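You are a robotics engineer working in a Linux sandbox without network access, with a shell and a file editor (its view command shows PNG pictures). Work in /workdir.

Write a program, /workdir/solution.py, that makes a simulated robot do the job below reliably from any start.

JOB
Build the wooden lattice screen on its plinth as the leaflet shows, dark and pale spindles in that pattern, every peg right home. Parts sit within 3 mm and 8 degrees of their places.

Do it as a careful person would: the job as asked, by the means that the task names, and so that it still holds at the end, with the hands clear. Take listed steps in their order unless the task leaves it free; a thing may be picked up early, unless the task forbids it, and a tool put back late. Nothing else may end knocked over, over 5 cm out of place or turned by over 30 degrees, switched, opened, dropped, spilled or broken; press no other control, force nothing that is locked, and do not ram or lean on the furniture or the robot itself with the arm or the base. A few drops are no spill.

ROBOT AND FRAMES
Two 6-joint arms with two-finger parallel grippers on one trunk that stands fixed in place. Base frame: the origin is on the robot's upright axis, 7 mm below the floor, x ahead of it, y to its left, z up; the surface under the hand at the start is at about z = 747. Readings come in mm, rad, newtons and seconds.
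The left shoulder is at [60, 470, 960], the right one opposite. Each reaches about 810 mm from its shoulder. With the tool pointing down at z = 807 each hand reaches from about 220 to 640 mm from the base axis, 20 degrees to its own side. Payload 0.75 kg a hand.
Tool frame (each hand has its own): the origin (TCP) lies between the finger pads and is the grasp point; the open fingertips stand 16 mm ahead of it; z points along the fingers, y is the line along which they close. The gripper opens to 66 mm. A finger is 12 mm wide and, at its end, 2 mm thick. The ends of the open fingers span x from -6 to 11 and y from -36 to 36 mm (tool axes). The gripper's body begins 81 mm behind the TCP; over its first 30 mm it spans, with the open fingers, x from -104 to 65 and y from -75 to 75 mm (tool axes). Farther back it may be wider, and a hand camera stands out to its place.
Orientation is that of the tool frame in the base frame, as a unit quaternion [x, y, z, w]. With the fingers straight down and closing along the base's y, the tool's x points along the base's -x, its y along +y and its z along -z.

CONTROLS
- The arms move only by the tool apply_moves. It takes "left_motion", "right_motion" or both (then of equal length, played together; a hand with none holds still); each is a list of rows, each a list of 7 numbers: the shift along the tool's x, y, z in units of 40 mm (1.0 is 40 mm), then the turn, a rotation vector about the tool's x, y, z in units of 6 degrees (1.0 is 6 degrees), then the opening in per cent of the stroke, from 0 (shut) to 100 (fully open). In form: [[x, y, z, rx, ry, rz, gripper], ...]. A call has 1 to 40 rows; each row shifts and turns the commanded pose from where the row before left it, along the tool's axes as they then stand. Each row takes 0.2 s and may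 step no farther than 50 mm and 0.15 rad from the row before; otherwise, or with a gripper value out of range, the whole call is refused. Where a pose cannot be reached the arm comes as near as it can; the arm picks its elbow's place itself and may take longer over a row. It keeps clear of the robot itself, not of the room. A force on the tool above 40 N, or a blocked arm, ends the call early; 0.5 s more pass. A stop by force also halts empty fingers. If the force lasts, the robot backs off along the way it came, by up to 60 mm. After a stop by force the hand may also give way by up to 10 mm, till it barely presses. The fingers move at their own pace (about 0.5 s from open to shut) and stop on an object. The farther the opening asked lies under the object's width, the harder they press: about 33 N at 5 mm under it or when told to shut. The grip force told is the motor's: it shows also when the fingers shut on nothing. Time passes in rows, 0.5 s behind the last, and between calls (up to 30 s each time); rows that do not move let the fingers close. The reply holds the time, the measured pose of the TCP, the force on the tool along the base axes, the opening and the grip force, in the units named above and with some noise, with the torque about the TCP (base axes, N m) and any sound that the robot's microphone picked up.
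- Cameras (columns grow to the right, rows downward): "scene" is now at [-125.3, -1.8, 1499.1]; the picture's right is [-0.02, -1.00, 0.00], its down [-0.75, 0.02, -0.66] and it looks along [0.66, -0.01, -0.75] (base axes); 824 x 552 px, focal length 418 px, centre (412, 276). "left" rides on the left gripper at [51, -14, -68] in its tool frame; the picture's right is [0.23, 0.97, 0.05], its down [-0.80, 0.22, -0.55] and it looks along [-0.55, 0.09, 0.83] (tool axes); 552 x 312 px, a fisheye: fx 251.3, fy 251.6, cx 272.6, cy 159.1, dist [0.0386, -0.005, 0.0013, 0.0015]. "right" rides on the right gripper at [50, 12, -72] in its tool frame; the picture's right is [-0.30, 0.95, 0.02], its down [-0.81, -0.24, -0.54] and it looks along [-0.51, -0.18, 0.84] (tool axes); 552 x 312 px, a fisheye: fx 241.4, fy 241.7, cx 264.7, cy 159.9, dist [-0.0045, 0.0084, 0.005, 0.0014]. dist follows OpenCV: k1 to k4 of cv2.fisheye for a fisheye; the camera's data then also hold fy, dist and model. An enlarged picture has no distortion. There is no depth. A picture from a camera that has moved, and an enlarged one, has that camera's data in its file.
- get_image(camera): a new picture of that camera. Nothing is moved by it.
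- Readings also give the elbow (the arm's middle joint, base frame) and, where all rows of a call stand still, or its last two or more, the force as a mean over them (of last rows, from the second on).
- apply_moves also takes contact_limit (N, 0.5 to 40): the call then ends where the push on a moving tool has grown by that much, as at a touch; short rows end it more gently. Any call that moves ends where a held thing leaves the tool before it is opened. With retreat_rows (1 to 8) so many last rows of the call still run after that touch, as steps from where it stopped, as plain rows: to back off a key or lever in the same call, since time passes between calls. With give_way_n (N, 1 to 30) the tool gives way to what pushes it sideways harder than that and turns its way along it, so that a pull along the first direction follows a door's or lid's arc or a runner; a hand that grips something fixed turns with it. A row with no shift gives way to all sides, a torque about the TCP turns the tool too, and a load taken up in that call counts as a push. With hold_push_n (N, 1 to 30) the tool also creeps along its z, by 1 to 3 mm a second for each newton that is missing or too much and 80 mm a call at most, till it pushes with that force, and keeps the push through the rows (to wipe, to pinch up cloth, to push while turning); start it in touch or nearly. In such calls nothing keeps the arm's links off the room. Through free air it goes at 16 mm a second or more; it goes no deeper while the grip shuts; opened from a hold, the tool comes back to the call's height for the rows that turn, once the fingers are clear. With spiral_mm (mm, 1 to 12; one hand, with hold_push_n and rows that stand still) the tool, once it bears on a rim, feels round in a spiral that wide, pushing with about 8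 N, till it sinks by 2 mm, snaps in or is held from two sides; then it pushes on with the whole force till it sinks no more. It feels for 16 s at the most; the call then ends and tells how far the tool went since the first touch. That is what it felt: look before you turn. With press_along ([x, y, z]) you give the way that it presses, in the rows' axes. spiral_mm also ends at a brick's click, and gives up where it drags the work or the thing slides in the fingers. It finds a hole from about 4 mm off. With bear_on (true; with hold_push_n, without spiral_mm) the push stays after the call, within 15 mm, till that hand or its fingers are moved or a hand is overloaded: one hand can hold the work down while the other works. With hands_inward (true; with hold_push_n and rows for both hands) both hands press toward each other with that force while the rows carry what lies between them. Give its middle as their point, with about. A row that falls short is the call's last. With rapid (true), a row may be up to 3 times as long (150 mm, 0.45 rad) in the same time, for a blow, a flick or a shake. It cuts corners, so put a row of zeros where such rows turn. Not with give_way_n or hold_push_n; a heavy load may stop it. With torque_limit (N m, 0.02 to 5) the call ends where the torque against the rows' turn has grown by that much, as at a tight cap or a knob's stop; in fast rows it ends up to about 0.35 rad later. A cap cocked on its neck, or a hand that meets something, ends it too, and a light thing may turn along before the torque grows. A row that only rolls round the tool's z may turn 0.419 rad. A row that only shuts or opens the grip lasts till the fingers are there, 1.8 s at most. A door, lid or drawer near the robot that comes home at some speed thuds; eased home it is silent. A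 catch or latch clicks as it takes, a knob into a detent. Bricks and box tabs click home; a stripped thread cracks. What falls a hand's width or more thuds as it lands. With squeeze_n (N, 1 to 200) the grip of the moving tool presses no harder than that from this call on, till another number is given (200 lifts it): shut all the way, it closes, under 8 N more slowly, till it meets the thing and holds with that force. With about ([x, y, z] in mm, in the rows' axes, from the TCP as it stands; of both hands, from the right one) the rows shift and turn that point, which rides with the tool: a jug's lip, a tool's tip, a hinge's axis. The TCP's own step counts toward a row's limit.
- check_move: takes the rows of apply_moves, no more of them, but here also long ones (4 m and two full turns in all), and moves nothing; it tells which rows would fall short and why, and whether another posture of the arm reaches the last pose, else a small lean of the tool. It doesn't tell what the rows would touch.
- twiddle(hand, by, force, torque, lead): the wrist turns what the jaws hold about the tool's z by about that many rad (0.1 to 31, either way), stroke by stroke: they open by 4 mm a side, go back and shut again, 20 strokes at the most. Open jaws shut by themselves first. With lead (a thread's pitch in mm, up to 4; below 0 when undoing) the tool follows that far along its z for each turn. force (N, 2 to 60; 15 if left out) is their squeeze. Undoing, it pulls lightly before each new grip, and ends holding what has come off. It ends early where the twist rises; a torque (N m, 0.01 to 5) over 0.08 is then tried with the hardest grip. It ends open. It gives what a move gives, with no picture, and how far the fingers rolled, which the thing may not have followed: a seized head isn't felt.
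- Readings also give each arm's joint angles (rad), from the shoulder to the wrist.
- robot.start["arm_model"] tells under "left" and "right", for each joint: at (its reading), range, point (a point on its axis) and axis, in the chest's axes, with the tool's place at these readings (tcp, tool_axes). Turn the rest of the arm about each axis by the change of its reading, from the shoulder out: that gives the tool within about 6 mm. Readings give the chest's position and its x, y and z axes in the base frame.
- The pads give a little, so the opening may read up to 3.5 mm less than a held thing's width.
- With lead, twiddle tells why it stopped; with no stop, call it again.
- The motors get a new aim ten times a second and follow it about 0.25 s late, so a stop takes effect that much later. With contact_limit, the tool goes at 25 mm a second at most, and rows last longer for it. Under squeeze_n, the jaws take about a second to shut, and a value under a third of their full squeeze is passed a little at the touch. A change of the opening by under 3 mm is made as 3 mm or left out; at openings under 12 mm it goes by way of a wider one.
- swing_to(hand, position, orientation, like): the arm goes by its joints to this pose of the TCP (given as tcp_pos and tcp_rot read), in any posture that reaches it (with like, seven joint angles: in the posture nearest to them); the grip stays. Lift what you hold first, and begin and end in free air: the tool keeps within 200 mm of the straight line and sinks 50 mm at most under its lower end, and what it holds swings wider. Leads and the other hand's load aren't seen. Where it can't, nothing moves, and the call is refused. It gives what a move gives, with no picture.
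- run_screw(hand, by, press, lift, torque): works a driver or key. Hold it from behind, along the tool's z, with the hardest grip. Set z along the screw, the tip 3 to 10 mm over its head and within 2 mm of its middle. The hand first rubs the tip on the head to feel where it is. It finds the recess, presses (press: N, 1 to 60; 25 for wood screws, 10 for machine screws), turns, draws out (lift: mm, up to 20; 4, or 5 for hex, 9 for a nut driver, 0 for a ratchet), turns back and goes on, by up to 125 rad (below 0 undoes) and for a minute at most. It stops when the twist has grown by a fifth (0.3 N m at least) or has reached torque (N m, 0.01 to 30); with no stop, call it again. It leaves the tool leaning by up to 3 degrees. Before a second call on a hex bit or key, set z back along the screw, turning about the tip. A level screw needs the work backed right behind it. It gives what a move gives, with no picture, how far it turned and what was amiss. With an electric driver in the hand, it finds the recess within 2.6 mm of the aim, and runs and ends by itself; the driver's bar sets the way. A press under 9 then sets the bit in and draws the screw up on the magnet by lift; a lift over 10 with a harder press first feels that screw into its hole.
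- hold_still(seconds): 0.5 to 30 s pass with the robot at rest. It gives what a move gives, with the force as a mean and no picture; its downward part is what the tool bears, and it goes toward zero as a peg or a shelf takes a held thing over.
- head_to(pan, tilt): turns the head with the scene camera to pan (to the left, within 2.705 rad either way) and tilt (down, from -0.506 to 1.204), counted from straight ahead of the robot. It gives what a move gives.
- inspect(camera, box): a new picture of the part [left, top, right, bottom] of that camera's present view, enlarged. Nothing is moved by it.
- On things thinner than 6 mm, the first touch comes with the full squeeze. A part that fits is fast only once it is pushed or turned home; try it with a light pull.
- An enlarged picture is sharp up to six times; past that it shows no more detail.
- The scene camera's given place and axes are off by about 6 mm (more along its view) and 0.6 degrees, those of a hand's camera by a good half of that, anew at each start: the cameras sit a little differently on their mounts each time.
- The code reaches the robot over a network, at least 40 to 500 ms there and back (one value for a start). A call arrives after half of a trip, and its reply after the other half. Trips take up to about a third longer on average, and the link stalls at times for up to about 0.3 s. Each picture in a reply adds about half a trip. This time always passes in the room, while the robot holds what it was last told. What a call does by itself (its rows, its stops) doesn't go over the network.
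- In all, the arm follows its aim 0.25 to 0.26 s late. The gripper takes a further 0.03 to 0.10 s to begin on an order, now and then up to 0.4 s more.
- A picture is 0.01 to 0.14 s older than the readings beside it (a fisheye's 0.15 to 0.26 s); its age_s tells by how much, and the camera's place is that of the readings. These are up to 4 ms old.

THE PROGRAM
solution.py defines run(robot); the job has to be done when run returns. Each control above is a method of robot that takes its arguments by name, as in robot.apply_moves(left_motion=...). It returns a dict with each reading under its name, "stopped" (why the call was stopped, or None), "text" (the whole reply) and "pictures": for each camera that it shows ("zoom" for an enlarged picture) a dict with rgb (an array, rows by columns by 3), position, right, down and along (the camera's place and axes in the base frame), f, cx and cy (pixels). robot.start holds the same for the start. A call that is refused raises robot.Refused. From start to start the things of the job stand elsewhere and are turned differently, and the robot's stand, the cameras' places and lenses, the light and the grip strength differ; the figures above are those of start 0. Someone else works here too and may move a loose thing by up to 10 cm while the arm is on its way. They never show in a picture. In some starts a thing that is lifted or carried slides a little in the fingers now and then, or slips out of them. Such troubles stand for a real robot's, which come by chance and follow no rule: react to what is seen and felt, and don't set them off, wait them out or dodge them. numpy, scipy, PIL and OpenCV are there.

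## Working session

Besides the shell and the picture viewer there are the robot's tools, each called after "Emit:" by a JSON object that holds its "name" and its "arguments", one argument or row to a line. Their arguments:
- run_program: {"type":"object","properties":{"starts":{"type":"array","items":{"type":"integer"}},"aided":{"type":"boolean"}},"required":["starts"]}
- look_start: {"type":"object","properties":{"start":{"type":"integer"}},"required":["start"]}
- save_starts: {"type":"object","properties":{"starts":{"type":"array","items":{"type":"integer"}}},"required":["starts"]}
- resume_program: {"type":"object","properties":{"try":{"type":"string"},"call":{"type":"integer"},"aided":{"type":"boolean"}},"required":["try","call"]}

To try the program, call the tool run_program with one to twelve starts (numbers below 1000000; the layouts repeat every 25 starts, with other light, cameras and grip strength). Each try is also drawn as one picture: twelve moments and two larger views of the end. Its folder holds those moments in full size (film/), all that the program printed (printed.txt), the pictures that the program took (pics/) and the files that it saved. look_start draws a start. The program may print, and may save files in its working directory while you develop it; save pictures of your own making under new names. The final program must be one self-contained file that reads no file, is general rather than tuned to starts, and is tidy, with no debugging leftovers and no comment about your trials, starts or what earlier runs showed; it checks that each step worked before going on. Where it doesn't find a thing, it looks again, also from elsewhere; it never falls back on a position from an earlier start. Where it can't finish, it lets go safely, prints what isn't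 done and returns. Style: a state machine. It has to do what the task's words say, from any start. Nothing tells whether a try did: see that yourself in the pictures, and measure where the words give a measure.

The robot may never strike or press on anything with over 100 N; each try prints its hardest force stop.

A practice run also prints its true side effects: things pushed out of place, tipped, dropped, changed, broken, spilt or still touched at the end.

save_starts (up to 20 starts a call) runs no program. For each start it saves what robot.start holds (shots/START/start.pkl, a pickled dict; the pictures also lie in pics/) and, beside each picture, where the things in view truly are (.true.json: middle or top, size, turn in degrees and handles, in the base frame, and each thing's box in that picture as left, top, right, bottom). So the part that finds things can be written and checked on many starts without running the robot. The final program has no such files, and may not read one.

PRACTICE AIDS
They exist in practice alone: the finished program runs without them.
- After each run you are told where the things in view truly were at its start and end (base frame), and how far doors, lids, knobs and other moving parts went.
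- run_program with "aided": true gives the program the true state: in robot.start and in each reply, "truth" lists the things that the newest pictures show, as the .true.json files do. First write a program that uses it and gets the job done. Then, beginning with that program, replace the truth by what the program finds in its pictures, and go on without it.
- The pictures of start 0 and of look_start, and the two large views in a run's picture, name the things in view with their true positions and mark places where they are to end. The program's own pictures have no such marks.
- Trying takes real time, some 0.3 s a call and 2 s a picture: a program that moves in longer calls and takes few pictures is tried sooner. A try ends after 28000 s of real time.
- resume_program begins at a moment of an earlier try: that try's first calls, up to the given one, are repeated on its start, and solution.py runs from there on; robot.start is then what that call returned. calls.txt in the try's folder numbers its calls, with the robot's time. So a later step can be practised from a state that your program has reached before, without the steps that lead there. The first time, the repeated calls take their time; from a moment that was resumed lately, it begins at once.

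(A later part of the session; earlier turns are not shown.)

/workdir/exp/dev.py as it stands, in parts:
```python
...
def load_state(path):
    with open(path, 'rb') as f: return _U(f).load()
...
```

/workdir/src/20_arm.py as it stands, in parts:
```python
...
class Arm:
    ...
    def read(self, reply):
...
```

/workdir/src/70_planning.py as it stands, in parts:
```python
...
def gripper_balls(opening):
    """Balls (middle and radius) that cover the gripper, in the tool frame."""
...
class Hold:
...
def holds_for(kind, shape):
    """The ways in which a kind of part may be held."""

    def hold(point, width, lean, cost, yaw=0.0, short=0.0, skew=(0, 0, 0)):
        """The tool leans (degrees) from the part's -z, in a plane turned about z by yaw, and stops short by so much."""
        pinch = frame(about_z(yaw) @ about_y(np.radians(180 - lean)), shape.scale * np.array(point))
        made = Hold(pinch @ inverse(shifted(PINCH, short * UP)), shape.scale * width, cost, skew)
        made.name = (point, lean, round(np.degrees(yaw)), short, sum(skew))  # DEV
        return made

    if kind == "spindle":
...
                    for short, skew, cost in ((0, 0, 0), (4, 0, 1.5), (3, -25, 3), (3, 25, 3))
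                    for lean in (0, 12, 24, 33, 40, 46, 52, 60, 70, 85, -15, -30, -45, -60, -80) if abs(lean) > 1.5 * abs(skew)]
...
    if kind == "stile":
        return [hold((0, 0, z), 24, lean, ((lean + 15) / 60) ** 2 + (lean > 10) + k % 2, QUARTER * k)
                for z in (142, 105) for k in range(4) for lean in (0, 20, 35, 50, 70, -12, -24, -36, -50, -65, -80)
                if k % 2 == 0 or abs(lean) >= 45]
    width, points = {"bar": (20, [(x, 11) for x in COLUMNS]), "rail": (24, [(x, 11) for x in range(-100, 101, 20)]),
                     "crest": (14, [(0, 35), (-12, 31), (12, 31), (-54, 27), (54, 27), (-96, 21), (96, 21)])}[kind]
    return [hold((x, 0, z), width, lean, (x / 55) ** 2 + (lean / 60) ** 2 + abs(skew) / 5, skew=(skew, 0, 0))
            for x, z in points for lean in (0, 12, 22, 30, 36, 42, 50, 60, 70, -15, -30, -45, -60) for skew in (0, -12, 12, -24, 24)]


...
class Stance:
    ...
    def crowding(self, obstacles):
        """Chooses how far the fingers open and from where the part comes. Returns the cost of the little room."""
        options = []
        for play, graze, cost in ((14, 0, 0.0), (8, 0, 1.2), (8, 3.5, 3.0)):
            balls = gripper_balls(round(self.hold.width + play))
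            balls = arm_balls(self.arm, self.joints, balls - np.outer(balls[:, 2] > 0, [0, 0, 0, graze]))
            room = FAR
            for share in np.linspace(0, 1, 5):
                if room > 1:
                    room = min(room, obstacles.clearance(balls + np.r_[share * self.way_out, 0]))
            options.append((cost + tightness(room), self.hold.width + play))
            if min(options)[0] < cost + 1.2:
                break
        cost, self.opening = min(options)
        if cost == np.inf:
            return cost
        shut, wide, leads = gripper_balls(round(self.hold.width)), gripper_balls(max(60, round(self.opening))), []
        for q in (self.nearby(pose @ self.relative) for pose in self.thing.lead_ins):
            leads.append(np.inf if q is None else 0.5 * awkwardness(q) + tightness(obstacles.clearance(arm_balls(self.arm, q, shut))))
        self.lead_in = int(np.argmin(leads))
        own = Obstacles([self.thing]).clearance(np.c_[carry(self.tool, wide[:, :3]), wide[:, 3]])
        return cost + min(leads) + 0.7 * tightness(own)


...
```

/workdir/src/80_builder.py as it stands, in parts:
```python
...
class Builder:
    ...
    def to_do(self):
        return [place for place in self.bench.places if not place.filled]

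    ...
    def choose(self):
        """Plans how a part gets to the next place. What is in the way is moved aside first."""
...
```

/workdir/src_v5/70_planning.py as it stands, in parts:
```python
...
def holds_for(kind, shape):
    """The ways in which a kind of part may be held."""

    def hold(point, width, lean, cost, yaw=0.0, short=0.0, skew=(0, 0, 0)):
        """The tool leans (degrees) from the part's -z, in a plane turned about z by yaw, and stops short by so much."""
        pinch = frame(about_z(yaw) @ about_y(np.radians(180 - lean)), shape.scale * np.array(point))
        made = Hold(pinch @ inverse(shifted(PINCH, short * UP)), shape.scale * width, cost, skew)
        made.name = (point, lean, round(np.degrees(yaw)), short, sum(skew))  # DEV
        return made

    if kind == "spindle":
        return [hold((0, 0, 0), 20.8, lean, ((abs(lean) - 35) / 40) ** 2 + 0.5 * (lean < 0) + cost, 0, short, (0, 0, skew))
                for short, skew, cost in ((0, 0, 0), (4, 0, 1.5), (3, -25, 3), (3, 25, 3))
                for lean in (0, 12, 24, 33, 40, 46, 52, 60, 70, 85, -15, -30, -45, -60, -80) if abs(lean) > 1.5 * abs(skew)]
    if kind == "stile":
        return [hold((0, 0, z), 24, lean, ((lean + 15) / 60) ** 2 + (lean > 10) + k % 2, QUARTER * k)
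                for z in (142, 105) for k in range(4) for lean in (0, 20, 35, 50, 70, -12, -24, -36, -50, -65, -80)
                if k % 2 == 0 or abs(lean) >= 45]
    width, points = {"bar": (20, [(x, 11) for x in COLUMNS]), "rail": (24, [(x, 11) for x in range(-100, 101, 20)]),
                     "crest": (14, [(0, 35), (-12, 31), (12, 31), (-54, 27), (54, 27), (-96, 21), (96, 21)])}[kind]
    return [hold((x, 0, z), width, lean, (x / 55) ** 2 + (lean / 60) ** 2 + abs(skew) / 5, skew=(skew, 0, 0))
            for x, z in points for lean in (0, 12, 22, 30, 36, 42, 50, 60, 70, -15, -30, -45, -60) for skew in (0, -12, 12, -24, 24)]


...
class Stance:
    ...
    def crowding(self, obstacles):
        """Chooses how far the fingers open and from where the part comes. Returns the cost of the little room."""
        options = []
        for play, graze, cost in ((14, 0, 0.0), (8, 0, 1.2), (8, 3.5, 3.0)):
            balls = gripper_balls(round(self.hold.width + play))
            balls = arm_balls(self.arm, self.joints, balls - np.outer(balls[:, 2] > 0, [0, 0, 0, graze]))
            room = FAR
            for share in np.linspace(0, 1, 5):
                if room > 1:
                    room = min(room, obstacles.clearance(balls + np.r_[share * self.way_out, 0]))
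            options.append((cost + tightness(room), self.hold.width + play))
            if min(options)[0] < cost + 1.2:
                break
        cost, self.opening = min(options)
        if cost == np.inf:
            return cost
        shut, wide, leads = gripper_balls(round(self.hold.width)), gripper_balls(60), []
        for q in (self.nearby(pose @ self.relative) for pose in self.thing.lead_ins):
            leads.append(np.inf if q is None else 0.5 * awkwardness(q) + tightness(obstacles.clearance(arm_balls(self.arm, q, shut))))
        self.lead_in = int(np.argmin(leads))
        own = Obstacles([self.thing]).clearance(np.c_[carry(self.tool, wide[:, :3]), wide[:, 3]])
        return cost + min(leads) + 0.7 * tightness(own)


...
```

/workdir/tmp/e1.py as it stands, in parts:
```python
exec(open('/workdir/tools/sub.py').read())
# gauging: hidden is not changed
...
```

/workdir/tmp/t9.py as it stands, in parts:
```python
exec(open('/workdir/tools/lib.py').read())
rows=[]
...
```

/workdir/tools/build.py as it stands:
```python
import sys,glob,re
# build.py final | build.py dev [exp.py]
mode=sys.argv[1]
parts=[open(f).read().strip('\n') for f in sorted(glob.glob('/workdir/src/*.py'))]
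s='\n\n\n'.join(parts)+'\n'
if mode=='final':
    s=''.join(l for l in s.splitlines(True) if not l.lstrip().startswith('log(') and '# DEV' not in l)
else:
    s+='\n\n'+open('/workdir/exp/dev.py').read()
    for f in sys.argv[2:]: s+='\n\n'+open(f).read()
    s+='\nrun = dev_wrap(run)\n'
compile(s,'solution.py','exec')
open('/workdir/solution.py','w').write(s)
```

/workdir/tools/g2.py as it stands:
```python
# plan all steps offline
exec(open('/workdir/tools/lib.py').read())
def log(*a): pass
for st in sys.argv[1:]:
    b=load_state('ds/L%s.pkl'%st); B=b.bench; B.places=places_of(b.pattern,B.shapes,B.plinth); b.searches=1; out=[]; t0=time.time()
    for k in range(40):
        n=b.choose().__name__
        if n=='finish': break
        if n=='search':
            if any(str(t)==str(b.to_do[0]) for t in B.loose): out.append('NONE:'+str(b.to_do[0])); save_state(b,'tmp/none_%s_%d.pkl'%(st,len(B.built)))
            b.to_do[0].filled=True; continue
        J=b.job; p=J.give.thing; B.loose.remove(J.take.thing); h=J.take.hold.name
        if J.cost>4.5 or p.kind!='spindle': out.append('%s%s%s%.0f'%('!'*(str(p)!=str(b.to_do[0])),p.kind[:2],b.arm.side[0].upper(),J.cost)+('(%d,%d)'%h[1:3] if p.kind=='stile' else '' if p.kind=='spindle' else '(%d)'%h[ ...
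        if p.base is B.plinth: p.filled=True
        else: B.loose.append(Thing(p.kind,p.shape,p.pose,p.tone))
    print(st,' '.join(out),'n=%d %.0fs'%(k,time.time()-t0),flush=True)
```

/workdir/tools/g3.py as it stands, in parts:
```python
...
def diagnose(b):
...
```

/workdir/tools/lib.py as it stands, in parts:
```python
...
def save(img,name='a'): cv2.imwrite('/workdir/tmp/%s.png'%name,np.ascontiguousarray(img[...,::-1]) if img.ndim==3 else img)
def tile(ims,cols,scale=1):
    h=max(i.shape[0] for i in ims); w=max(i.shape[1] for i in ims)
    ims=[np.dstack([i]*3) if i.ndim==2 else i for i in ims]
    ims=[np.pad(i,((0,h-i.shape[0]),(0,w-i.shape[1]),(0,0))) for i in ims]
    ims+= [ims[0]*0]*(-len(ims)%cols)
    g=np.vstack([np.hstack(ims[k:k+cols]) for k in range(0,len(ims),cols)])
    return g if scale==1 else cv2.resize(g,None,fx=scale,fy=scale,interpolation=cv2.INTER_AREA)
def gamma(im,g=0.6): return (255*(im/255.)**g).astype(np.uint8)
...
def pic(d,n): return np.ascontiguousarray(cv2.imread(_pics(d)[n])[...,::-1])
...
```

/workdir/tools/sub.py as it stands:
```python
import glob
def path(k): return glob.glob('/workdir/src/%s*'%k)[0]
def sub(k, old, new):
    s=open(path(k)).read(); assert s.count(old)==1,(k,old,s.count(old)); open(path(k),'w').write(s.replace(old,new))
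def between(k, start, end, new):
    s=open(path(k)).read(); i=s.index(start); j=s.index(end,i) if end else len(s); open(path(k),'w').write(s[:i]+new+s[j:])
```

View /workdir/tmp/a.png

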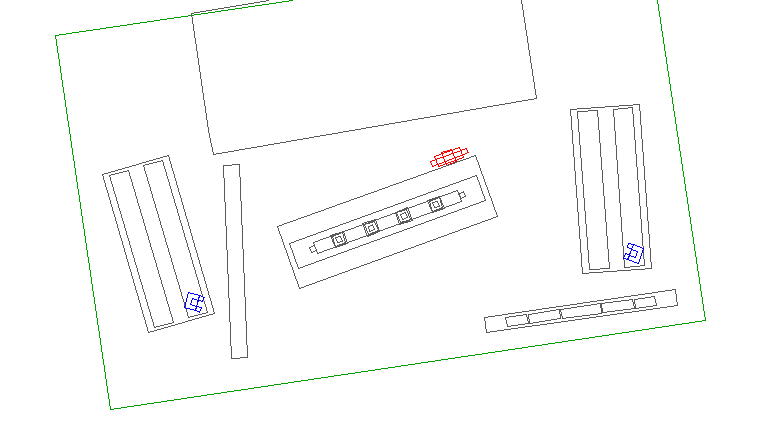

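```bash
cd /workdir && cat > tmp/e2.py <<'E'
exec(open('tools/sub.py').read())
sub('70','''        return [hold((0, 0, 0), 20.8, lean, ((abs(lean) - 35) / 40) ** 2 + 0.5 * (lean < 0) + cost, 0, short, (0, 0, skew))
                for short, skew, cost in ((0, 0, 0), (4, 0, 1.5), (3, -25, 3), (3, 25, 3))
                for lean in (0, 12, 24, 33, 40, 46, 52, 60, 70, 85, -15, -30, -45, -60, -80) if abs(lean) > 1.5 * abs(skew)]
''','''        by_belly = [hold((0, 0, 0), 20.8, lean, ((abs(lean) - 35) / 40) ** 2 + 0.5 * (lean < 0) + cost, 0, short, (0, 0, skew))
                    for short, skew, cost in ((0, 0, 0), (4, 0, 1.5), (3, -25, 3), (3, 25, 3))
                    for lean in (0, 12, 24, 33, 40, 46, 52, 60, 70, 85, -15, -30, -45, -60, -80) if abs(lean) > 1.5 * abs(skew)]
        return by_belly + [hold((0, 0, 0), 58, 90, 5, skew=(0, 0, 90))]
''')
sub('70','gripper_balls(round(self.hold.width)), gripper_balls(60), []','gripper_balls(round(self.hold.width)), gripper_balls(max(60, round(self.opening))), []')
E
python3 tmp/e2.py; cat > tmp/t1.py <<'E'
__name__='x'
exec(open('/workdir/tools/g3.py').read())
b,n=load_state('runs/032_start25/st/1242.pkl'); parts,s=diagnose(b); print(n,b.to_do[0]); print(s)
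def log(*a): print(*a)
print(b.choose())
E
python3 tmp/t1.py; python3 tools/g2.py 3 12 20
```

```text
search pale spindle
   part [575. -92.  10.] tilt 89: l(0/0)  | r(0/289) 
   PLACE [491. -27. 154.] tilt 0: l(19/465) 1.9@0,-80,0 2.2@0,70,0 2.3@0,85,0 | r(24/637) 0.3@0,40,0 0.4@0,46,0 0.4@0,85,0
<bound method Builder.search of <x.Builder object at 0x7f69b1a17230>>
3 baR2(-26) baR3(-26) spL23sk_ stL5(-65,270) stR1(-36,180) raL7(-20)> raR3(0) crR2(-12) n=23 28s
12 baR1(-26) spR5s spL11sk> stL7(-65,270) stR0(-12,0) raL6(-20)> raR1(0) crR0(-12) n=22 34s
20 baR1(-26) baR1(-26) spL6s> spL13s_ !raL2(-20)> spL21sk_ stR3(20,180) stL12(-50,90)_ stR5(70,270) raR1(0) crR1(-12) n=24 49s
```

```bash
cd /workdir && cat > tmp/e2.py <<'E'
exec(open('tools/sub.py').read())
sub('70','''        by_belly = [hold((0, 0, 0), 20.8, lean, ((abs(lean) - 35) / 40) ** 2 + 0.5 * (lean < 0) + cost, 0, short, (0, 0, skew))
                    for short, skew, cost in ((0, 0, 0), (4, 0, 1.5), (3, -25, 3), (3, 25, 3))
                    for lean in (0, 12, 24, 33, 40, 46, 52, 60, 70, 85, -15, -30, -45, -60, -80) if abs(lean) > 1.5 * abs(skew)]
        return by_belly + [hold((0, 0, 0), 58, 90, 5, skew=(0, 0, 90))]
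''','''        return [hold((0, 0, 0), 20.8, lean, ((abs(lean) - 35) / 40) ** 2 + 0.5 * (lean < 0) + cost, 0, short, (0, 0, skew))
                for short, skew, cost in ((0, 0, 0), (4, 0, 1.5), (3, -25, 3), (3, 25, 3))
                for lean in (0, 12, 24, 33, 40, 46, 52, 60, 70, 85, -15, -30, -45, -60, -80) if abs(lean) > 1.5 * abs(skew)]
''')
sub('70','gripper_balls(max(60, round(self.opening))), []','gripper_balls(60), []')
E
python3 tmp/e2.py; python3 tools/build.py dev; python3 tools/names.py; rm -rf src_v6; cp -r src src_v6; du -sh runs; df -h /workdir | tail -1
```

```text
undefined set()
attrs ['__dict__', '__module__', 'apply_moves', 'basename', 'default_rng', 'flush', 'format_exc', 'get_image', 'head_to', 'hold_still', 'inspect', 'solve', 'stdout', 'svd', 'swing_to']
unused ['__str__', '__call__', 'resume', 'persistent_load', 'greenness', 'persistent_id', 'on_level', '__getattr__']
19G	runs
/dev/vda        252G   21G   61G  26% /
```

Emit:
{"name": "run_program", "arguments": {
  "starts": [50,57,26,27,29,31]
}}

```text
start 50: the program ran to its end; ended at 1436 s after 867 calls; force stops 0; side effects: none; picture: runs/033_start50/film.png
truly, at the start (base frame, mm): screen plinth middle [482.0, -7.0, 768.0], turned -71.0 degrees; grooved stile middle [370.0, 269.0, 857.0], turned -106.0 degrees; grooved stile middle [433.0, -358.0, 857.0], turned 70.0 degrees; dark spindle middle [384.0, -278.0, 784.0], turned 18.0 degrees; pale spindle middle [264.0, 327.0, 784.0], turned -90.0 degrees; pale spindle middle [399.0, 386.0, 784.0], turned -135.0 degrees; dark spindle middle [575.0, -252.0, 767.0], turned 9.0 degrees; turned bar middle [319.0, -167.0, 766.0], turned 95.0 degrees; pale spindle middle [440.0, -401.0, 784.0], turned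 -112.0 degrees; dark spindle middle [277.0, 270.0, 784.0], turned 31.0 degrees; dark spindle middle [478.0, -262.0, 784.0], turned -96.0 degrees; pale spindle middle [483.0, 256.0, 784.0], turned 171.0 degrees; turned bar middle [369.0, -30.0, 766.0], turned -79.0 degrees; dark spindle middle [552.0, -251.0, 784.0], turned -52.0 degrees; pale spindle middle [406.0, 247.0, 784.0], turned -174.0 degrees; pale spindle middle [601.0, -390.0, 784.0], turned 99.0 degrees
truly, at the end (base frame, mm): screen plinth middle [483.0, -7.0, 768.0], turned -71.0 degrees; grooved stile middle [443.0, 109.0, 864.0], turned -71.0 degrees; grooved stile middle [523.0, -122.0, 864.0], turned 109.0 degrees; dark spindle middle [459.0, 63.0, 798.0], turned 42.0 degrees; pale spindle middle [475.0, 16.0, 911.0], turned -30.0 degrees; pale spindle middle [459.0, 63.0, 855.0], turned -125.0 degrees; dark spindle middle [507.0, -76.0, 911.0], turned -165.0 degrees; turned bar middle [483.0, -7.0, 883.0], turned 109.0 degrees; pale spindle middle [507.0, -76.0, 855.0], turned -50.0 degrees; dark spindle middle [475.0, 16.0, 855.0], turned 62.0 degrees; dark spindle middle [491.0, -30.0, 855.0], turned 14.0 degrees; pale spindle middle [475.0, 17.0, 798.0], turned -162.0 degrees; turned bar middle [483.0, -7.0, 827.0], turned -71.0 degrees; dark spindle middle [507.0, -76.0, 798.0], turned -53.0 degrees; pale spindle middle [491.0, -30.0, 911.0], turned 117.0 degrees; pale spindle middle [491.0, -30.0, 798.0], turned 88.0 degrees
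In state approach: the spindle is no longer where it was.
The lattice screen is built.

start 57: the program ran to its end; ended at 2072 s after 1339 calls; force stops 0; side effects: none; picture: runs/033_start57/film.png
truly, at the start (base frame, mm): screen plinth middle [485.0, -23.0, 752.0], turned -110.0 degrees; grooved stile middle [634.0, 293.0, 844.0], turned 26.0 degrees; grooved stile middle [561.0, -307.0, 844.0], turned 155.0 degrees; dark spindle middle [383.0, -252.0, 759.0], turned 161.0 degrees; pale spindle middle [324.0, 334.0, 768.0], turned 6.0 degrees; pale spindle middle [480.0, 401.0, 768.0], turned -68.0 degrees; dark spindle middle [421.0, -416.0, 768.0], turned 105.0 degrees; turned bar middle [328.0, -45.0, 750.0], turned -89.0 degrees; pale spindle middle [368.0, -415.0, 768.0], turned -148.0 degrees; dark spindle middle [434.0, 270.0, 776.0], turned 139.0 degrees; dark spindle middle [551.0, 268.0, 776.0], turned -72.0 degrees; pale spindle middle [425.0, -303.0, 776.0], turned -173.0 degrees; turned bar middle [382.0, 4.0, 750.0], turned 84.0 degrees; dark spindle middle [469.0, -320.0, 767.0], turned 33.0 degrees; pale spindle middle [492.0, 269.0, 776.0], turned 15.0 degrees; pale spindle middle [536.0, -420.0, 750.0], turned 175.0 degrees
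truly, at the end (base frame, mm): screen plinth middle [485.0, -23.0, 752.0], turned -110.0 degrees; grooved stile middle [318.0, 55.0, 752.0], turned 174.0 degrees; grooved stile middle [561.0, -307.0, 844.0], turned 155.0 degrees; dark spindle middle [598.0, 11.0, 750.0], turned 68.0 degrees; pale spindle middle [546.0, 8.0, 762.0], turned -178.0 degrees; pale spindle middle [476.0, -47.0, 783.0], turned 25.0 degrees; dark spindle middle [459.0, -94.0, 783.0], turned -165.0 degrees; turned bar middle [553.0, -52.0, 752.0], turned -102.0 degrees; pale spindle middle [494.0, 1.0, 783.0], turned 131.0 degrees; dark spindle middle [506.0, -76.0, 763.0], turned 71.0 degrees; dark spindle middle [546.0, 45.0, 768.0], turned -98.0 degrees; pale spindle middle [514.0, -149.0, 750.0], turned 177.0 degrees; turned bar middle [534.0, -74.0, 769.0], turned 56.0 degrees; dark spindle middle [511.0, 49.0, 783.0], turned 38.0 degrees; pale spindle middle [589.0, -60.0, 750.0], turned 62.0 degrees; pale spindle middle [588.0, -84.0, 750.0], turned -119.0 degrees
In state try_again: the stile does not go home.
In state approach: the spindle is no longer where it was.
The screen is not finished. Not in place: bar, pale spindle, pale spindle, dark spindle, dark spindle, bar, dark spindle, dark spindle, pale spindle, pale spindle, stile, stile, rail, crest

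start 26: the program ran to its end; ended at 1242 s after 856 calls; force stops 0; side effects: none; picture: runs/033_start26/film.png
truly, at the start (base frame, mm): screen plinth middle [514.0, -31.0, 754.0], turned -110.0 degrees; grooved stile middle [646.0, 281.0, 846.0], turned -100.0 degrees; grooved stile middle [326.0, -353.0, 846.0], turned -102.0 degrees; dark spindle middle [299.0, -302.0, 770.0], turned -7.0 degrees; pale spindle middle [467.0, 309.0, 768.0], turned 164.0 degrees; pale spindle middle [518.0, 334.0, 770.0], turned 69.0 degrees; dark spindle middle [406.0, -433.0, 770.0], turned -120.0 degrees; turned bar middle [333.0, -1.0, 752.0], turned 77.0 degrees; pale spindle middle [293.0, -384.0, 770.0], turned 50.0 degrees; dark spindle middle [440.0, 232.0, 770.0], turned 148.0 degrees; dark spindle middle [408.0, -271.0, 768.0], turned 150.0 degrees; pale spindle middle [674.0, 213.0, 770.0], turned 94.0 degrees; turned bar middle [375.0, -27.0, 752.0], turned 71.0 degrees; dark spindle middle [490.0, -295.0, 755.0], turned 157.0 degrees; pale spindle middle [501.0, 252.0, 778.0], turned -100.0 degrees; pale spindle middle [342.0, -263.0, 764.0], turned -151.0 degrees
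truly, at the end (base frame, mm): screen plinth middle [514.0, -31.0, 754.0], turned -110.0 degrees; grooved stile middle [557.0, 89.0, 853.0], turned -110.0 degrees; grooved stile middle [470.0, -152.0, 853.0], turned 70.0 degrees; dark spindle middle [522.0, -7.0, 844.0], turned 32.0 degrees; pale spindle middle [522.0, -8.0, 903.0], turned 177.0 degrees; pale spindle middle [540.0, 41.0, 844.0], turned 140.0 degrees; dark spindle middle [487.0, -103.0, 785.0], turned -129.0 degrees; turned bar middle [514.0, -31.0, 814.0], turned 70.0 degrees; pale spindle middle [505.0, -55.0, 785.0], turned 52.0 degrees; dark spindle middle [505.0, -55.0, 844.0], turned 38.0 degrees; dark spindle middle [540.0, 41.0, 903.0], turned 120.0 degrees; pale spindle middle [487.0, -103.0, 844.0], turned 28.0 degrees; turned bar middle [514.0, -31.0, 873.0], turned 70.0 degrees; dark spindle middle [488.0, -104.0, 903.0], turned -133.0 degrees; pale spindle middle [522.0, -7.0, 785.0], turned -56.0 degrees; pale spindle middle [505.0, -56.0, 903.0], turned -150.0 degrees
In state lift: the bar does not sit in the fingers.
The lattice screen is built.

start 27: the program ran to its end; ended at 1485 s after 992 calls; force stops 0; side effects: none; picture: runs/033_start27/film.png
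truly, at the start (base frame, mm): screen plinth middle [476.0, -135.0, 760.0], turned -92.0 degrees; grooved stile middle [404.0, 206.0, 854.0], turned 71.0 degrees; grooved stile middle [340.0, -452.0, 854.0], turned 117.0 degrees; dark spindle middle [308.0, -343.0, 758.0], turned -47.0 degrees; pale spindle middle [383.0, 273.0, 777.0], turned -143.0 degrees; pale spindle middle [569.0, 179.0, 782.0], turned -15.0 degrees; dark spindle middle [368.0, -506.0, 777.0], turned -167.0 degrees; turned bar middle [300.0, -224.0, 758.0], turned -98.0 degrees; pale spindle middle [253.0, -431.0, 777.0], turned 138.0 degrees; dark spindle middle [291.0, 140.0, 777.0], turned -116.0 degrees; dark spindle middle [423.0, -349.0, 777.0], turned -45.0 degrees; turned bar middle [348.0, -120.0, 758.0], turned -78.0 degrees; dark spindle middle [409.0, -433.0, 782.0], turned -91.0 degrees; pale spindle middle [446.0, 132.0, 777.0], turned 160.0 degrees; pale spindle middle [437.0, -541.0, 777.0], turned 156.0 degrees; dark spindle middle [479.0, 180.0, 785.0], turned 71.0 degrees
truly, at the end (base frame, mm): screen plinth middle [476.0, -135.0, 760.0], turned -92.0 degrees; grooved stile middle [482.0, -5.0, 861.0], turned -92.0 degrees; grooved stile middle [471.0, -265.0, 861.0], turned 87.0 degrees; dark spindle middle [473.0, -213.0, 912.0], turned -77.0 degrees; pale spindle middle [480.0, -57.0, 852.0], turned 176.0 degrees; pale spindle middle [475.0, -161.0, 912.0], turned -29.0 degrees; dark spindle middle [475.0, -161.0, 852.0], turned 104.0 degrees; turned bar middle [476.0, -135.0, 822.0], turned -92.0 degrees; pale spindle middle [475.0, -161.0, 792.0], turned -104.0 degrees; dark spindle middle [473.0, -213.0, 792.0], turned 168.0 degrees; dark spindle middle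 [480.0, -57.0, 792.0], turned 24.0 degrees; pale spindle middle [478.0, -109.0, 912.0], turned -48.0 degrees; turned bar middle [476.0, -135.0, 882.0], turned -92.0 degrees; dark spindle middle [478.0, -109.0, 852.0], turned 27.0 degrees; pale spindle middle [473.0, -213.0, 852.0], turned 121.0 degrees; pale spindle middle [478.0, -109.0, 792.0], turned -156.0 degrees
In state try_again: the pale spindle does not go home.
The lattice screen is built.

start 29: the program ran to its end; ended at 1573 s after 991 calls; force stops 0; side effects: none; picture: runs/033_start29/film.png
truly, at the start (base frame, mm): screen plinth middle [522.0, 20.0, 752.0], turned 72.0 degrees; grooved stile middle [592.0, 378.0, 839.0], turned 111.0 degrees; grooved stile middle [584.0, -270.0, 839.0], turned 83.0 degrees; dark spindle middle [370.0, -255.0, 768.0], turned -82.0 degrees; pale spindle middle [350.0, 354.0, 768.0], turned 94.0 degrees; pale spindle middle [434.0, 426.0, 768.0], turned 100.0 degrees; dark spindle middle [450.0, -304.0, 775.0], turned -97.0 degrees; turned bar middle [319.0, 31.0, 750.0], turned 85.0 degrees; pale spindle middle [401.0, -386.0, 768.0], turned 79.0 degrees; dark spindle middle [305.0, 317.0, 768.0], turned -150.0 degrees; dark spindle middle [435.0, -219.0, 768.0], turned -7.0 degrees; pale spindle middle [527.0, 317.0, 775.0], turned 82.0 degrees; turned bar middle [404.0, 5.0, 750.0], turned 83.0 degrees; dark spindle middle [525.0, -229.0, 768.0], turned -4.0 degrees; pale spindle middle [481.0, 274.0, 759.0], turned 170.0 degrees; pale spindle middle [568.0, -388.0, 751.0], turned 166.0 degrees
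truly, at the end (base frame, mm): screen plinth middle [522.0, 19.0, 752.0], turned 72.0 degrees; grooved stile middle [560.0, 134.0, 846.0], turned -107.0 degrees; grooved stile middle [584.0, -270.0, 839.0], turned 83.0 degrees; dark spindle middle [514.0, -4.0, 837.0], turned -42.0 degrees; pale spindle middle [530.0, 42.0, 782.0], turned 66.0 degrees; pale spindle middle [545.0, 88.0, 837.0], turned 105.0 degrees; dark spindle middle [545.0, 87.0, 892.0], turned -73.0 degrees; turned bar middle [522.0, 19.0, 865.0], turned 72.0 degrees; pale spindle middle [514.0, -4.0, 782.0], turned 161.0 degrees; dark spindle middle [545.0, 88.0, 782.0], turned -179.0 degrees; dark spindle middle [499.0, -49.0, 782.0], turned -34.0 degrees; pale spindle middle [499.0, -49.0, 837.0], turned 70.0 degrees; turned bar middle [522.0, 19.0, 809.0], turned 71.0 degrees; dark spindle middle [506.0, -46.0, 894.0], turned -4.0 degrees; pale spindle middle [515.0, -4.0, 892.0], turned -153.0 degrees; pale spindle middle [530.0, 42.0, 892.0], turned -31.0 degrees
In state review: parts have left their places.
The screen is not finished. Not in place: dark spindle, stile, rail, crest

start 31: the simulator could not run this start; take another
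```

```bash
cd /workdir; for s in 50 57 26 27 29; do echo == $s; grep -E "SETBACK|AGAIN|REDIRECT|SEARCH|TEXT|turned|STRAIGHT|REFUSED|real " runs/033_start$s/out.txt | cut -c1-150; done
```

```text
== 50
[378 654s] SETBACK approach the spindle is no longer where it was
[666 1102s]   turned: depths [3.6  3.73] pushed [0.  0.1]
[721 1188s]   turned: depths [3.22 3.6 ] pushed [-0.05 -0.  ]
[733 1205s] AGAIN 1
[808 1324s] REDIRECT [314.53   2.15 781.67] 0.511206652584834
[867 1434s] real 2257 s, cpu 91 s
== 57
[642 848s]   turned: depths [0.21 0.49] pushed [1.64 1.65]
[643 853s] AGAIN 1
[662 876s]   turned: depths [-0.2   0.21] pushed [1.2  1.31]
[664 877s]   turned: depths [-0.07  0.01] pushed [2.34 2.6 ]
[665 881s] AGAIN 2
[683 902s]   turned: depths [-1.66 -0.25] pushed [0.49 0.08]
[685 903s]   turned: depths [-1.54  0.03] pushed [0.69 0.11]
[687 904s]   turned: depths [-1.64 -0.19] pushed [1.14 0.15]
[689 906s]   turned: depths [-0.86  0.81] pushed [0.95 0.04]
[690 910s] AGAIN 3
[709 931s]   turned: depths [-2.04 -6.94] pushed [0.4  6.24]
[710 935s] AGAIN 4
[729 956s]   turned: depths [-1.86 -1.21] pushed [-0.3 -0.2]
[731 958s]   turned: depths [-0.91 -1.44] pushed [-0.48  0.54]
[733 959s]   turned: depths [-1.99 -1.01] pushed [0.72 0.41]
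[735 960s]   turned: depths [-0.97  0.27] pushed [0.53 0.09]
[736 964s] AGAIN 5
[755 985s]   turned: depths [-1.82 -5.88] pushed [3.18 7.35]
[756 990s] AGAIN 6
[756 990s] SETBACK try_again the stile does not go home
[773 1014s] REDIRECT [318.85  56.88 752.03] 1.2588554145104685
[786 1037s] SEARCH 0 dark spindle
[842 1148s] REDIRECT [382.93 -55.12 768.55] 0.3663256494337238
[889 1212s] SEARCH 0 dark spindle
[980 1359s] REDIRECT [380.05  65.78 768.55] 0.6608121964184708
[1000 1397s] SETBACK approach the spindle is no longer where it was
[1099 1556s] SEARCH 0 bar
[1138 1604s] SEARCH 1 bar
[1179 1700s] SEARCH 2 bar
[1216 1777s] SEARCH 3 bar
[1254 1864s] SEARCH 4 bar
[1295 1960s] SEARCH 5 bar
[1339 2069s] SEARCH 6 bar
[1339 2069s] real 2951 s, cpu 380 s
== 26
[245 390s] TEXT stopped in row 6 (right hand): the held thing left the tool; the commanded pose is now the measured one
[245 390s] SETBACK lift the bar does not sit in the fingers
[660 971s]   turned: depths [3.07 3.43] pushed [ 0.02 -0.12]
[714 1047s]   turned: depths [-1.04 -0.71] pushed [3.76 3.52]
[715 1052s] AGAIN 1
[735 1078s]   turned: depths [1.7  1.83] pushed [0.27 0.26]
[856 1242s] real 1993 s, cpu 111 s
== 27
[545 861s] AGAIN 1
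[561 880s] AGAIN 2
[579 901s] AGAIN 3
[599 924s] AGAIN 4
[614 941s] AGAIN 5
[636 966s] AGAIN 6
[636 966s] SETBACK try_again the pale spindle does not go home
[655 990s] REDIRECT [327.64 253.95 778.53] 0.6760974393068415
[825 1250s]   turned: depths [2.66 2.79] pushed [-0.07  0.04]
[874 1321s]   turned: depths [2.73 3.34] pushed [ 0.03 -0.2 ]
[992 1484s] real 2427 s, cpu 99 s
== 29
[672 1011s]   turned: depths [3.74 3.84] pushed [-0.01  0.02]
[680 1022s] AGAIN 1
[703 1046s] AGAIN 2
[728 1075s] SETBACK review parts have left their places
[752 1098s] SEARCH 0 dark spindle
[791 1152s] SEARCH 1 dark spindle
[832 1244s] SEARCH 2 dark spindle
[868 1316s] SEARCH 3 dark spindle
[907 1408s] SEARCH 4 dark spindle
[949 1490s] SEARCH 5 dark spindle
[991 1570s] SEARCH 6 dark spindle
[991 1570s] real 2333 s, cpu 188 s
```

```bash
cd /workdir && awk -F'[][ ]' '$2>=612 && $2<=712' runs/033_start57/out.txt | grep -v "trim " | cut -c1-210
```

```text
[612 806s]   refit [(102, 0.67), (152, 0.7)] [-0.29 -0.16  0.67 -0.15  0.18  0.06] err [ 0.46 -0.44 -0.56]
[615 811s]   at part [-0.58  0.04  0.21  0.18 -0.08  0.29]
[616 812s]   shut 22.6 23.320327613463114
[617 814s] route 3 6.0
[625 830s]   gauge [(78, 0.81), (21, 0.68), (56, 0.68), (69, 0.63)] shift [ 0.82 -0.28 -0.41] err [ 2.46  0.33 -0.45 -0.12 -0.03  0.06] part [-0.82  0.15  1.37  0.59 -0.29 -0.31]
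[626 832s]   brought [ 3.7  10.36 18.66] now [ 4.4   9.72 18.42  3.83 10.07 18.42] out [ 0.79 -0.61]
[629 833s]   gauge [(75, 0.81), (16, 0.72), (52, 0.67), (69, 0.62)] shift [ 0.07 -0.09 -0.06] err [ 2.64  0.66 -0.31 -0.11 -0.03  0.05] part [ 0.34 -0.06  0.4   0.09 -0.1   0.04]
[630 833s]   tongues [ 6.17 -0.4   6.35 -1.19] reviewed [ 6.24  0.23  6.39 -0.48]
[634 840s]   gauge [(32, 0.79), (26, 0.78), (69, 0.69)] shift [ 0.03 -0.01 -0.03] err [ 1.31 -0.47 -0.45 -0.   -0.03  0.06] part [ 0.25  0.07 -0.85  0.08 -0.04  0.14]
[635 840s]   tongues [ 6.16  0.16  6.36 -0.99] reviewed [ 6.24  0.23  6.39 -0.48]
[636 842s]   stage 0.5 lip miss [-0.54  1.01 -0.46  1.04]
[639 844s]   settled [-0.5  -0.05 -0.59  0.06  0.01 -0.39]
[640 846s]   stage 0.45 lip miss [-0.54 -0.26 -0.41 -0.15]
[640 846s]   settled [ 0.03 -0.51  1.26 -0.15 -0.06  0.  ]
[641 848s]   stage 0.08 lip miss [-1.08  1.5  -1.09  1.33]
[642 848s]   tongues [7.8  4.33 8.01 6.86] reviewed [ 6.24  0.23  6.39 -0.48]
[642 848s]   turned: depths [0.21 0.49] pushed [1.64 1.65]
[643 853s]   stage 0.5 lip miss [ 1.14 -0.16  1.04 -0.32]
[643 853s] AGAIN 1
[646 855s]   gauge [(33, 0.79), (24, 0.77), (70, 0.67)] shift [ 0.12 -0.04 -0.05] err [ 1.55 -0.56 -0.41 -0.   -0.03  0.07] part [ 0.11 -0.49 -0.02 -0.17 -0.08  0.11]
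[647 859s]   brought [ 3.73 10.35 18.66] now [ 4.53  9.53 18.68  4.19  9.84 18.68] out [ 0.79 -0.61]
[650 861s]   gauge [(77, 0.81), (15, 0.68), (51, 0.61), (69, 0.64)] shift [-0.11  0.04  0.07] err [ 2.3  -0.07 -0.82 -0.08 -0.03  0.05] part [-0.05  0.02 -0.28  0.05  0.06  0.01]
[651 861s]   tongues [6.75 0.46 7.   0.04] reviewed [ 6.24  0.23  6.39 -0.48]
[655 867s]   gauge [(34, 0.83), (25, 0.76), (70, 0.7)] shift [-0.07 -0.5  -0.06] err [ 1.52 -0.55 -0.47 -0.   -0.03  0.07] part [ 0.14  0.12 -0.28  0.04  0.02  0.15]
[656 867s]   tongues [6.28 0.99 6.6  0.26] reviewed [ 6.24  0.23  6.39 -0.48]
[657 869s]   stage 0.5 lip miss [-0.22 -0.9  -0.22 -0.68]
[657 869s]   settled [ 0.67 -0.47  0.76 -0.07 -0.2   0.26]
[658 871s]   stage 0.45 lip miss [-0.3   0.9  -0.14  0.81]
[660 873s]   settled [ 0.56 -0.05  0.39 -0.   -0.31 -0.48]
[661 876s]   stage 0.08 lip miss [-1.95  0.18 -1.73  0.17]
[662 876s]   tongues [ 7.48  7.4   7.91 11.79] reviewed [ 6.24  0.23  6.39 -0.48]
[662 876s]   turned: depths [-0.2   0.21] pushed [1.2  1.31]
[663 877s]   stage 0.08 lip miss [-0.71 -0.54 -0.67 -0.48]
[664 877s]   tongues [ 8.62  7.66  9.2  13.17] reviewed [ 6.24  0.23  6.39 -0.48]
[664 877s]   turned: depths [-0.07  0.01] pushed [2.34 2.6 ]
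[665 881s]   stage 0.5 lip miss [1.8  0.95 1.68 0.85]
[665 881s] AGAIN 2
[668 883s]   gauge [(36, 0.83), (19, 0.74), (70, 0.71)] shift [ 0.03 -0.05 -0.01] err [ 1.38 -0.5  -0.21 -0.   -0.02  0.06] part [ 0.22 -0.1   0.14 -0.21 -0.03  0.12]
[669 887s]   brought [ 3.73 10.35 18.66] now [ 2.41 10.45 18.57  2.49 11.27 18.57] out [ 0.79 -0.61]
[672 888s]   gauge [(76, 0.82), (16, 0.65), (52, 0.6), (70, 0.65)] shift [0.05 0.5  0.08] err [ 1.55  0.23 -0.67 -0.11 -0.03  0.02] part [ 0.05  0.01  0.08 -0.05  0.19 -0.07]
[673 888s]   tongues [ 8.69 13.    3.16  2.49] reviewed [ 6.24  0.23  6.39 -0.48]
[677 895s]   gauge [(37, 0.8), (22, 0.75), (70, 0.73)] shift [ 0.14 -0.05 -0.08] err [ 1.46 -0.53 -0.27 -0.   -0.02  0.06] part [ 0.3   0.08 -0.06 -0.02 -0.08  0.04]
[678 895s]   tongues [10.05 -0.29  4.07  2.47] reviewed [ 6.24  0.23  6.39 -0.48]
[679 897s]   stage 0.5 lip miss [ 0.36 -0.44  0.4  -0.11]
[679 897s]   settled [ 0.38  0.26  0.81 -0.14 -0.27  0.27]
[680 899s]   stage 0.45 lip miss [-0.71 -0.93 -0.6  -0.53]
[681 900s]   settled [-0.59  0.14  1.11 -0.07 -0.04  0.44]
[682 902s]   stage 0.08 lip miss [-4.15 -1.14 -3.45 -0.74]
[683 902s]   tongues [10.54  0.36  4.15  1.38] reviewed [ 6.24  0.23  6.39 -0.48]
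[683 902s]   turned: depths [-1.66 -0.25] pushed [0.49 0.08]
[684 903s]   stage 0.08 lip miss [-3.87  0.37 -3.19  0.35]
[685 903s]   tongues [10.74  0.73  4.18 -0.88] reviewed [ 6.24  0.23  6.39 -0.48]
[685 903s]   turned: depths [-1.54  0.03] pushed [0.69 0.11]
[686 904s]   stage 0.08 lip miss [-3.48 -1.42 -3.32 -0.98]
[687 904s]   tongues [11.19  0.72  4.22 -0.68] reviewed [ 6.24  0.23  6.39 -0.48]
[687 904s]   turned: depths [-1.64 -0.19] pushed [1.14 0.15]
[688 906s]   stage 0.08 lip miss [-2.91 -0.35 -2.46 -0.27]
[689 906s]   tongues [11.    1.2   4.11 -0.75] reviewed [ 6.24  0.23  6.39 -0.48]
[689 906s]   turned: depths [-0.86  0.81] pushed [0.95 0.04]
[690 910s]   stage 0.5 lip miss [ 5.22 -0.75  4.96 -0.83]
[690 910s] AGAIN 3
[693 912s]   gauge [(35, 0.79), (28, 0.8), (69, 0.69)] shift [ 0.08 -0.03 -0.04] err [ 1.78 -0.64 -0.47 -0.   -0.03  0.09] part [ 0.18 -0.22  0.16  0.11 -0.05  0.13]
[694 916s]   brought [ 3.74 10.35 18.66] now [ 0.87  6.71 18.1   1.7   7.35 18.1 ] out [ 0.79 -0.61]
[697 918s]   gauge [(72, 0.82), (16, 0.6), (49, 0.64), (70, 0.65)] shift [-0.21 -0.03  0.13] err [ 1.34  0.21 -0.56 -0.07 -0.02  0.03] part [ 0.14 -0.26  0.62 -0.09  0.09 -0.11]
[698 918s]   tongues [11.34  1.67  1.2  -3.99] reviewed [ 6.24  0.23  6.39 -0.48]
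[702 922s]   gauge [(40, 0.8), (30, 0.85), (32, 0.68), (69, 0.67)] shift [ 0.15 -0.06 -0.13] err [ 2.04  0.29 -0.78 -0.04 -0.05  0.12] part [-0.08 -0.22 -0.01  0.11 -0.19  0.07]
[703 922s]   tongues [11.6   1.73  1.29 -4.34] reviewed [ 6.24  0.23  6.39 -0.48]
[704 924s]   stage 0.5 lip miss [ 0.67 -0.17  0.37 -0.36]
[704 924s]   settled [ 0.43  0.4  -0.46  0.34  0.08  0.  ]
[705 926s]   stage 0.45 lip miss [ 0.53 -0.45  0.56 -0.57]
[707 928s]   settled [-0.07 -0.7   1.4  -0.01 -0.01 -0.34]
[708 931s]   stage 0.08 lip miss [-4.57  0.91 -3.99  1.15]
[709 931s]   tongues [12.01  2.79  7.53  6.98] reviewed [ 6.24  0.23  6.39 -0.48]
[709 931s]   turned: depths [-2.04 -6.94] pushed [0.4  6.24]
[710 935s]   stage 0.5 lip miss [ 2.61 -0.31  2.4  -0.27]
[710 935s] AGAIN 4
```

```bash
cd /workdir && ls runs/033_start57/fits | awk '$1>"0620" && $1<"0760"' | tr '\n' ' '; cat tools/fits.py
```

```text
0625.jpg 0629.jpg 0630.jpg 0634.jpg 0635.jpg 0642.jpg 0646.jpg 0650.jpg 0651.jpg 0655.jpg 0656.jpg 0662.jpg 0664.jpg 0668.jpg 0672.jpg 0673.jpg 0677.jpg 0678.jpg 0683.jpg 0685.jpg 0687.jpg 0689.jpg 0693.jpg 0697.jpg 0698.jpg 0702.jpg 0703.jpg 0709.jpg 0713.jpg 0717.jpg 0718.jpg 0722.jpg 0723.jpg 0729.jpg 0731.jpg 0733.jpg 0735.jpg 0739.jpg 0743.jpg 0744.jpg 0748.jpg 0749.jpg 0755.jpg import sys,cv2,numpy as np
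d=sys.argv[1]; ims=[cv2.imread('/workdir/runs/%s/fits/%04d.jpg'%(d,int(n))) for n in sys.argv[2:]]
w=max(i.shape[1] for i in ims); ims=[np.pad(i,((0,0),(0,w-i.shape[1]),(0,0))) for i in ims]
if len(ims)>2:
    ims+=[ims[0]*0]*(len(ims)%2); g=np.vstack([np.hstack(ims[k:k+2]) for k in range(0,len(ims),2)]); g=cv2.resize(g,None,fx=.65,fy=.65,interpolation=cv2.INTER_AREA)
else: g=np.vstack(ims)
cv2.imwrite('/workdir/tmp/a.png',g)
```

```bash
cd /workdir && python3 - <<'E'
exec(open('/workdir/tools/lib.py').read())
d='033_start57'
ims=[]
for n in (635,642,662,664,673,698):
    im=gamma(pic(d,n),0.7).copy(); cv2.putText(im,str(n),(5,20),0,.7,(255,255,0),2); ims.append(im)
save(tile(ims,3,0.9))
E
```

```text
(no output)
```

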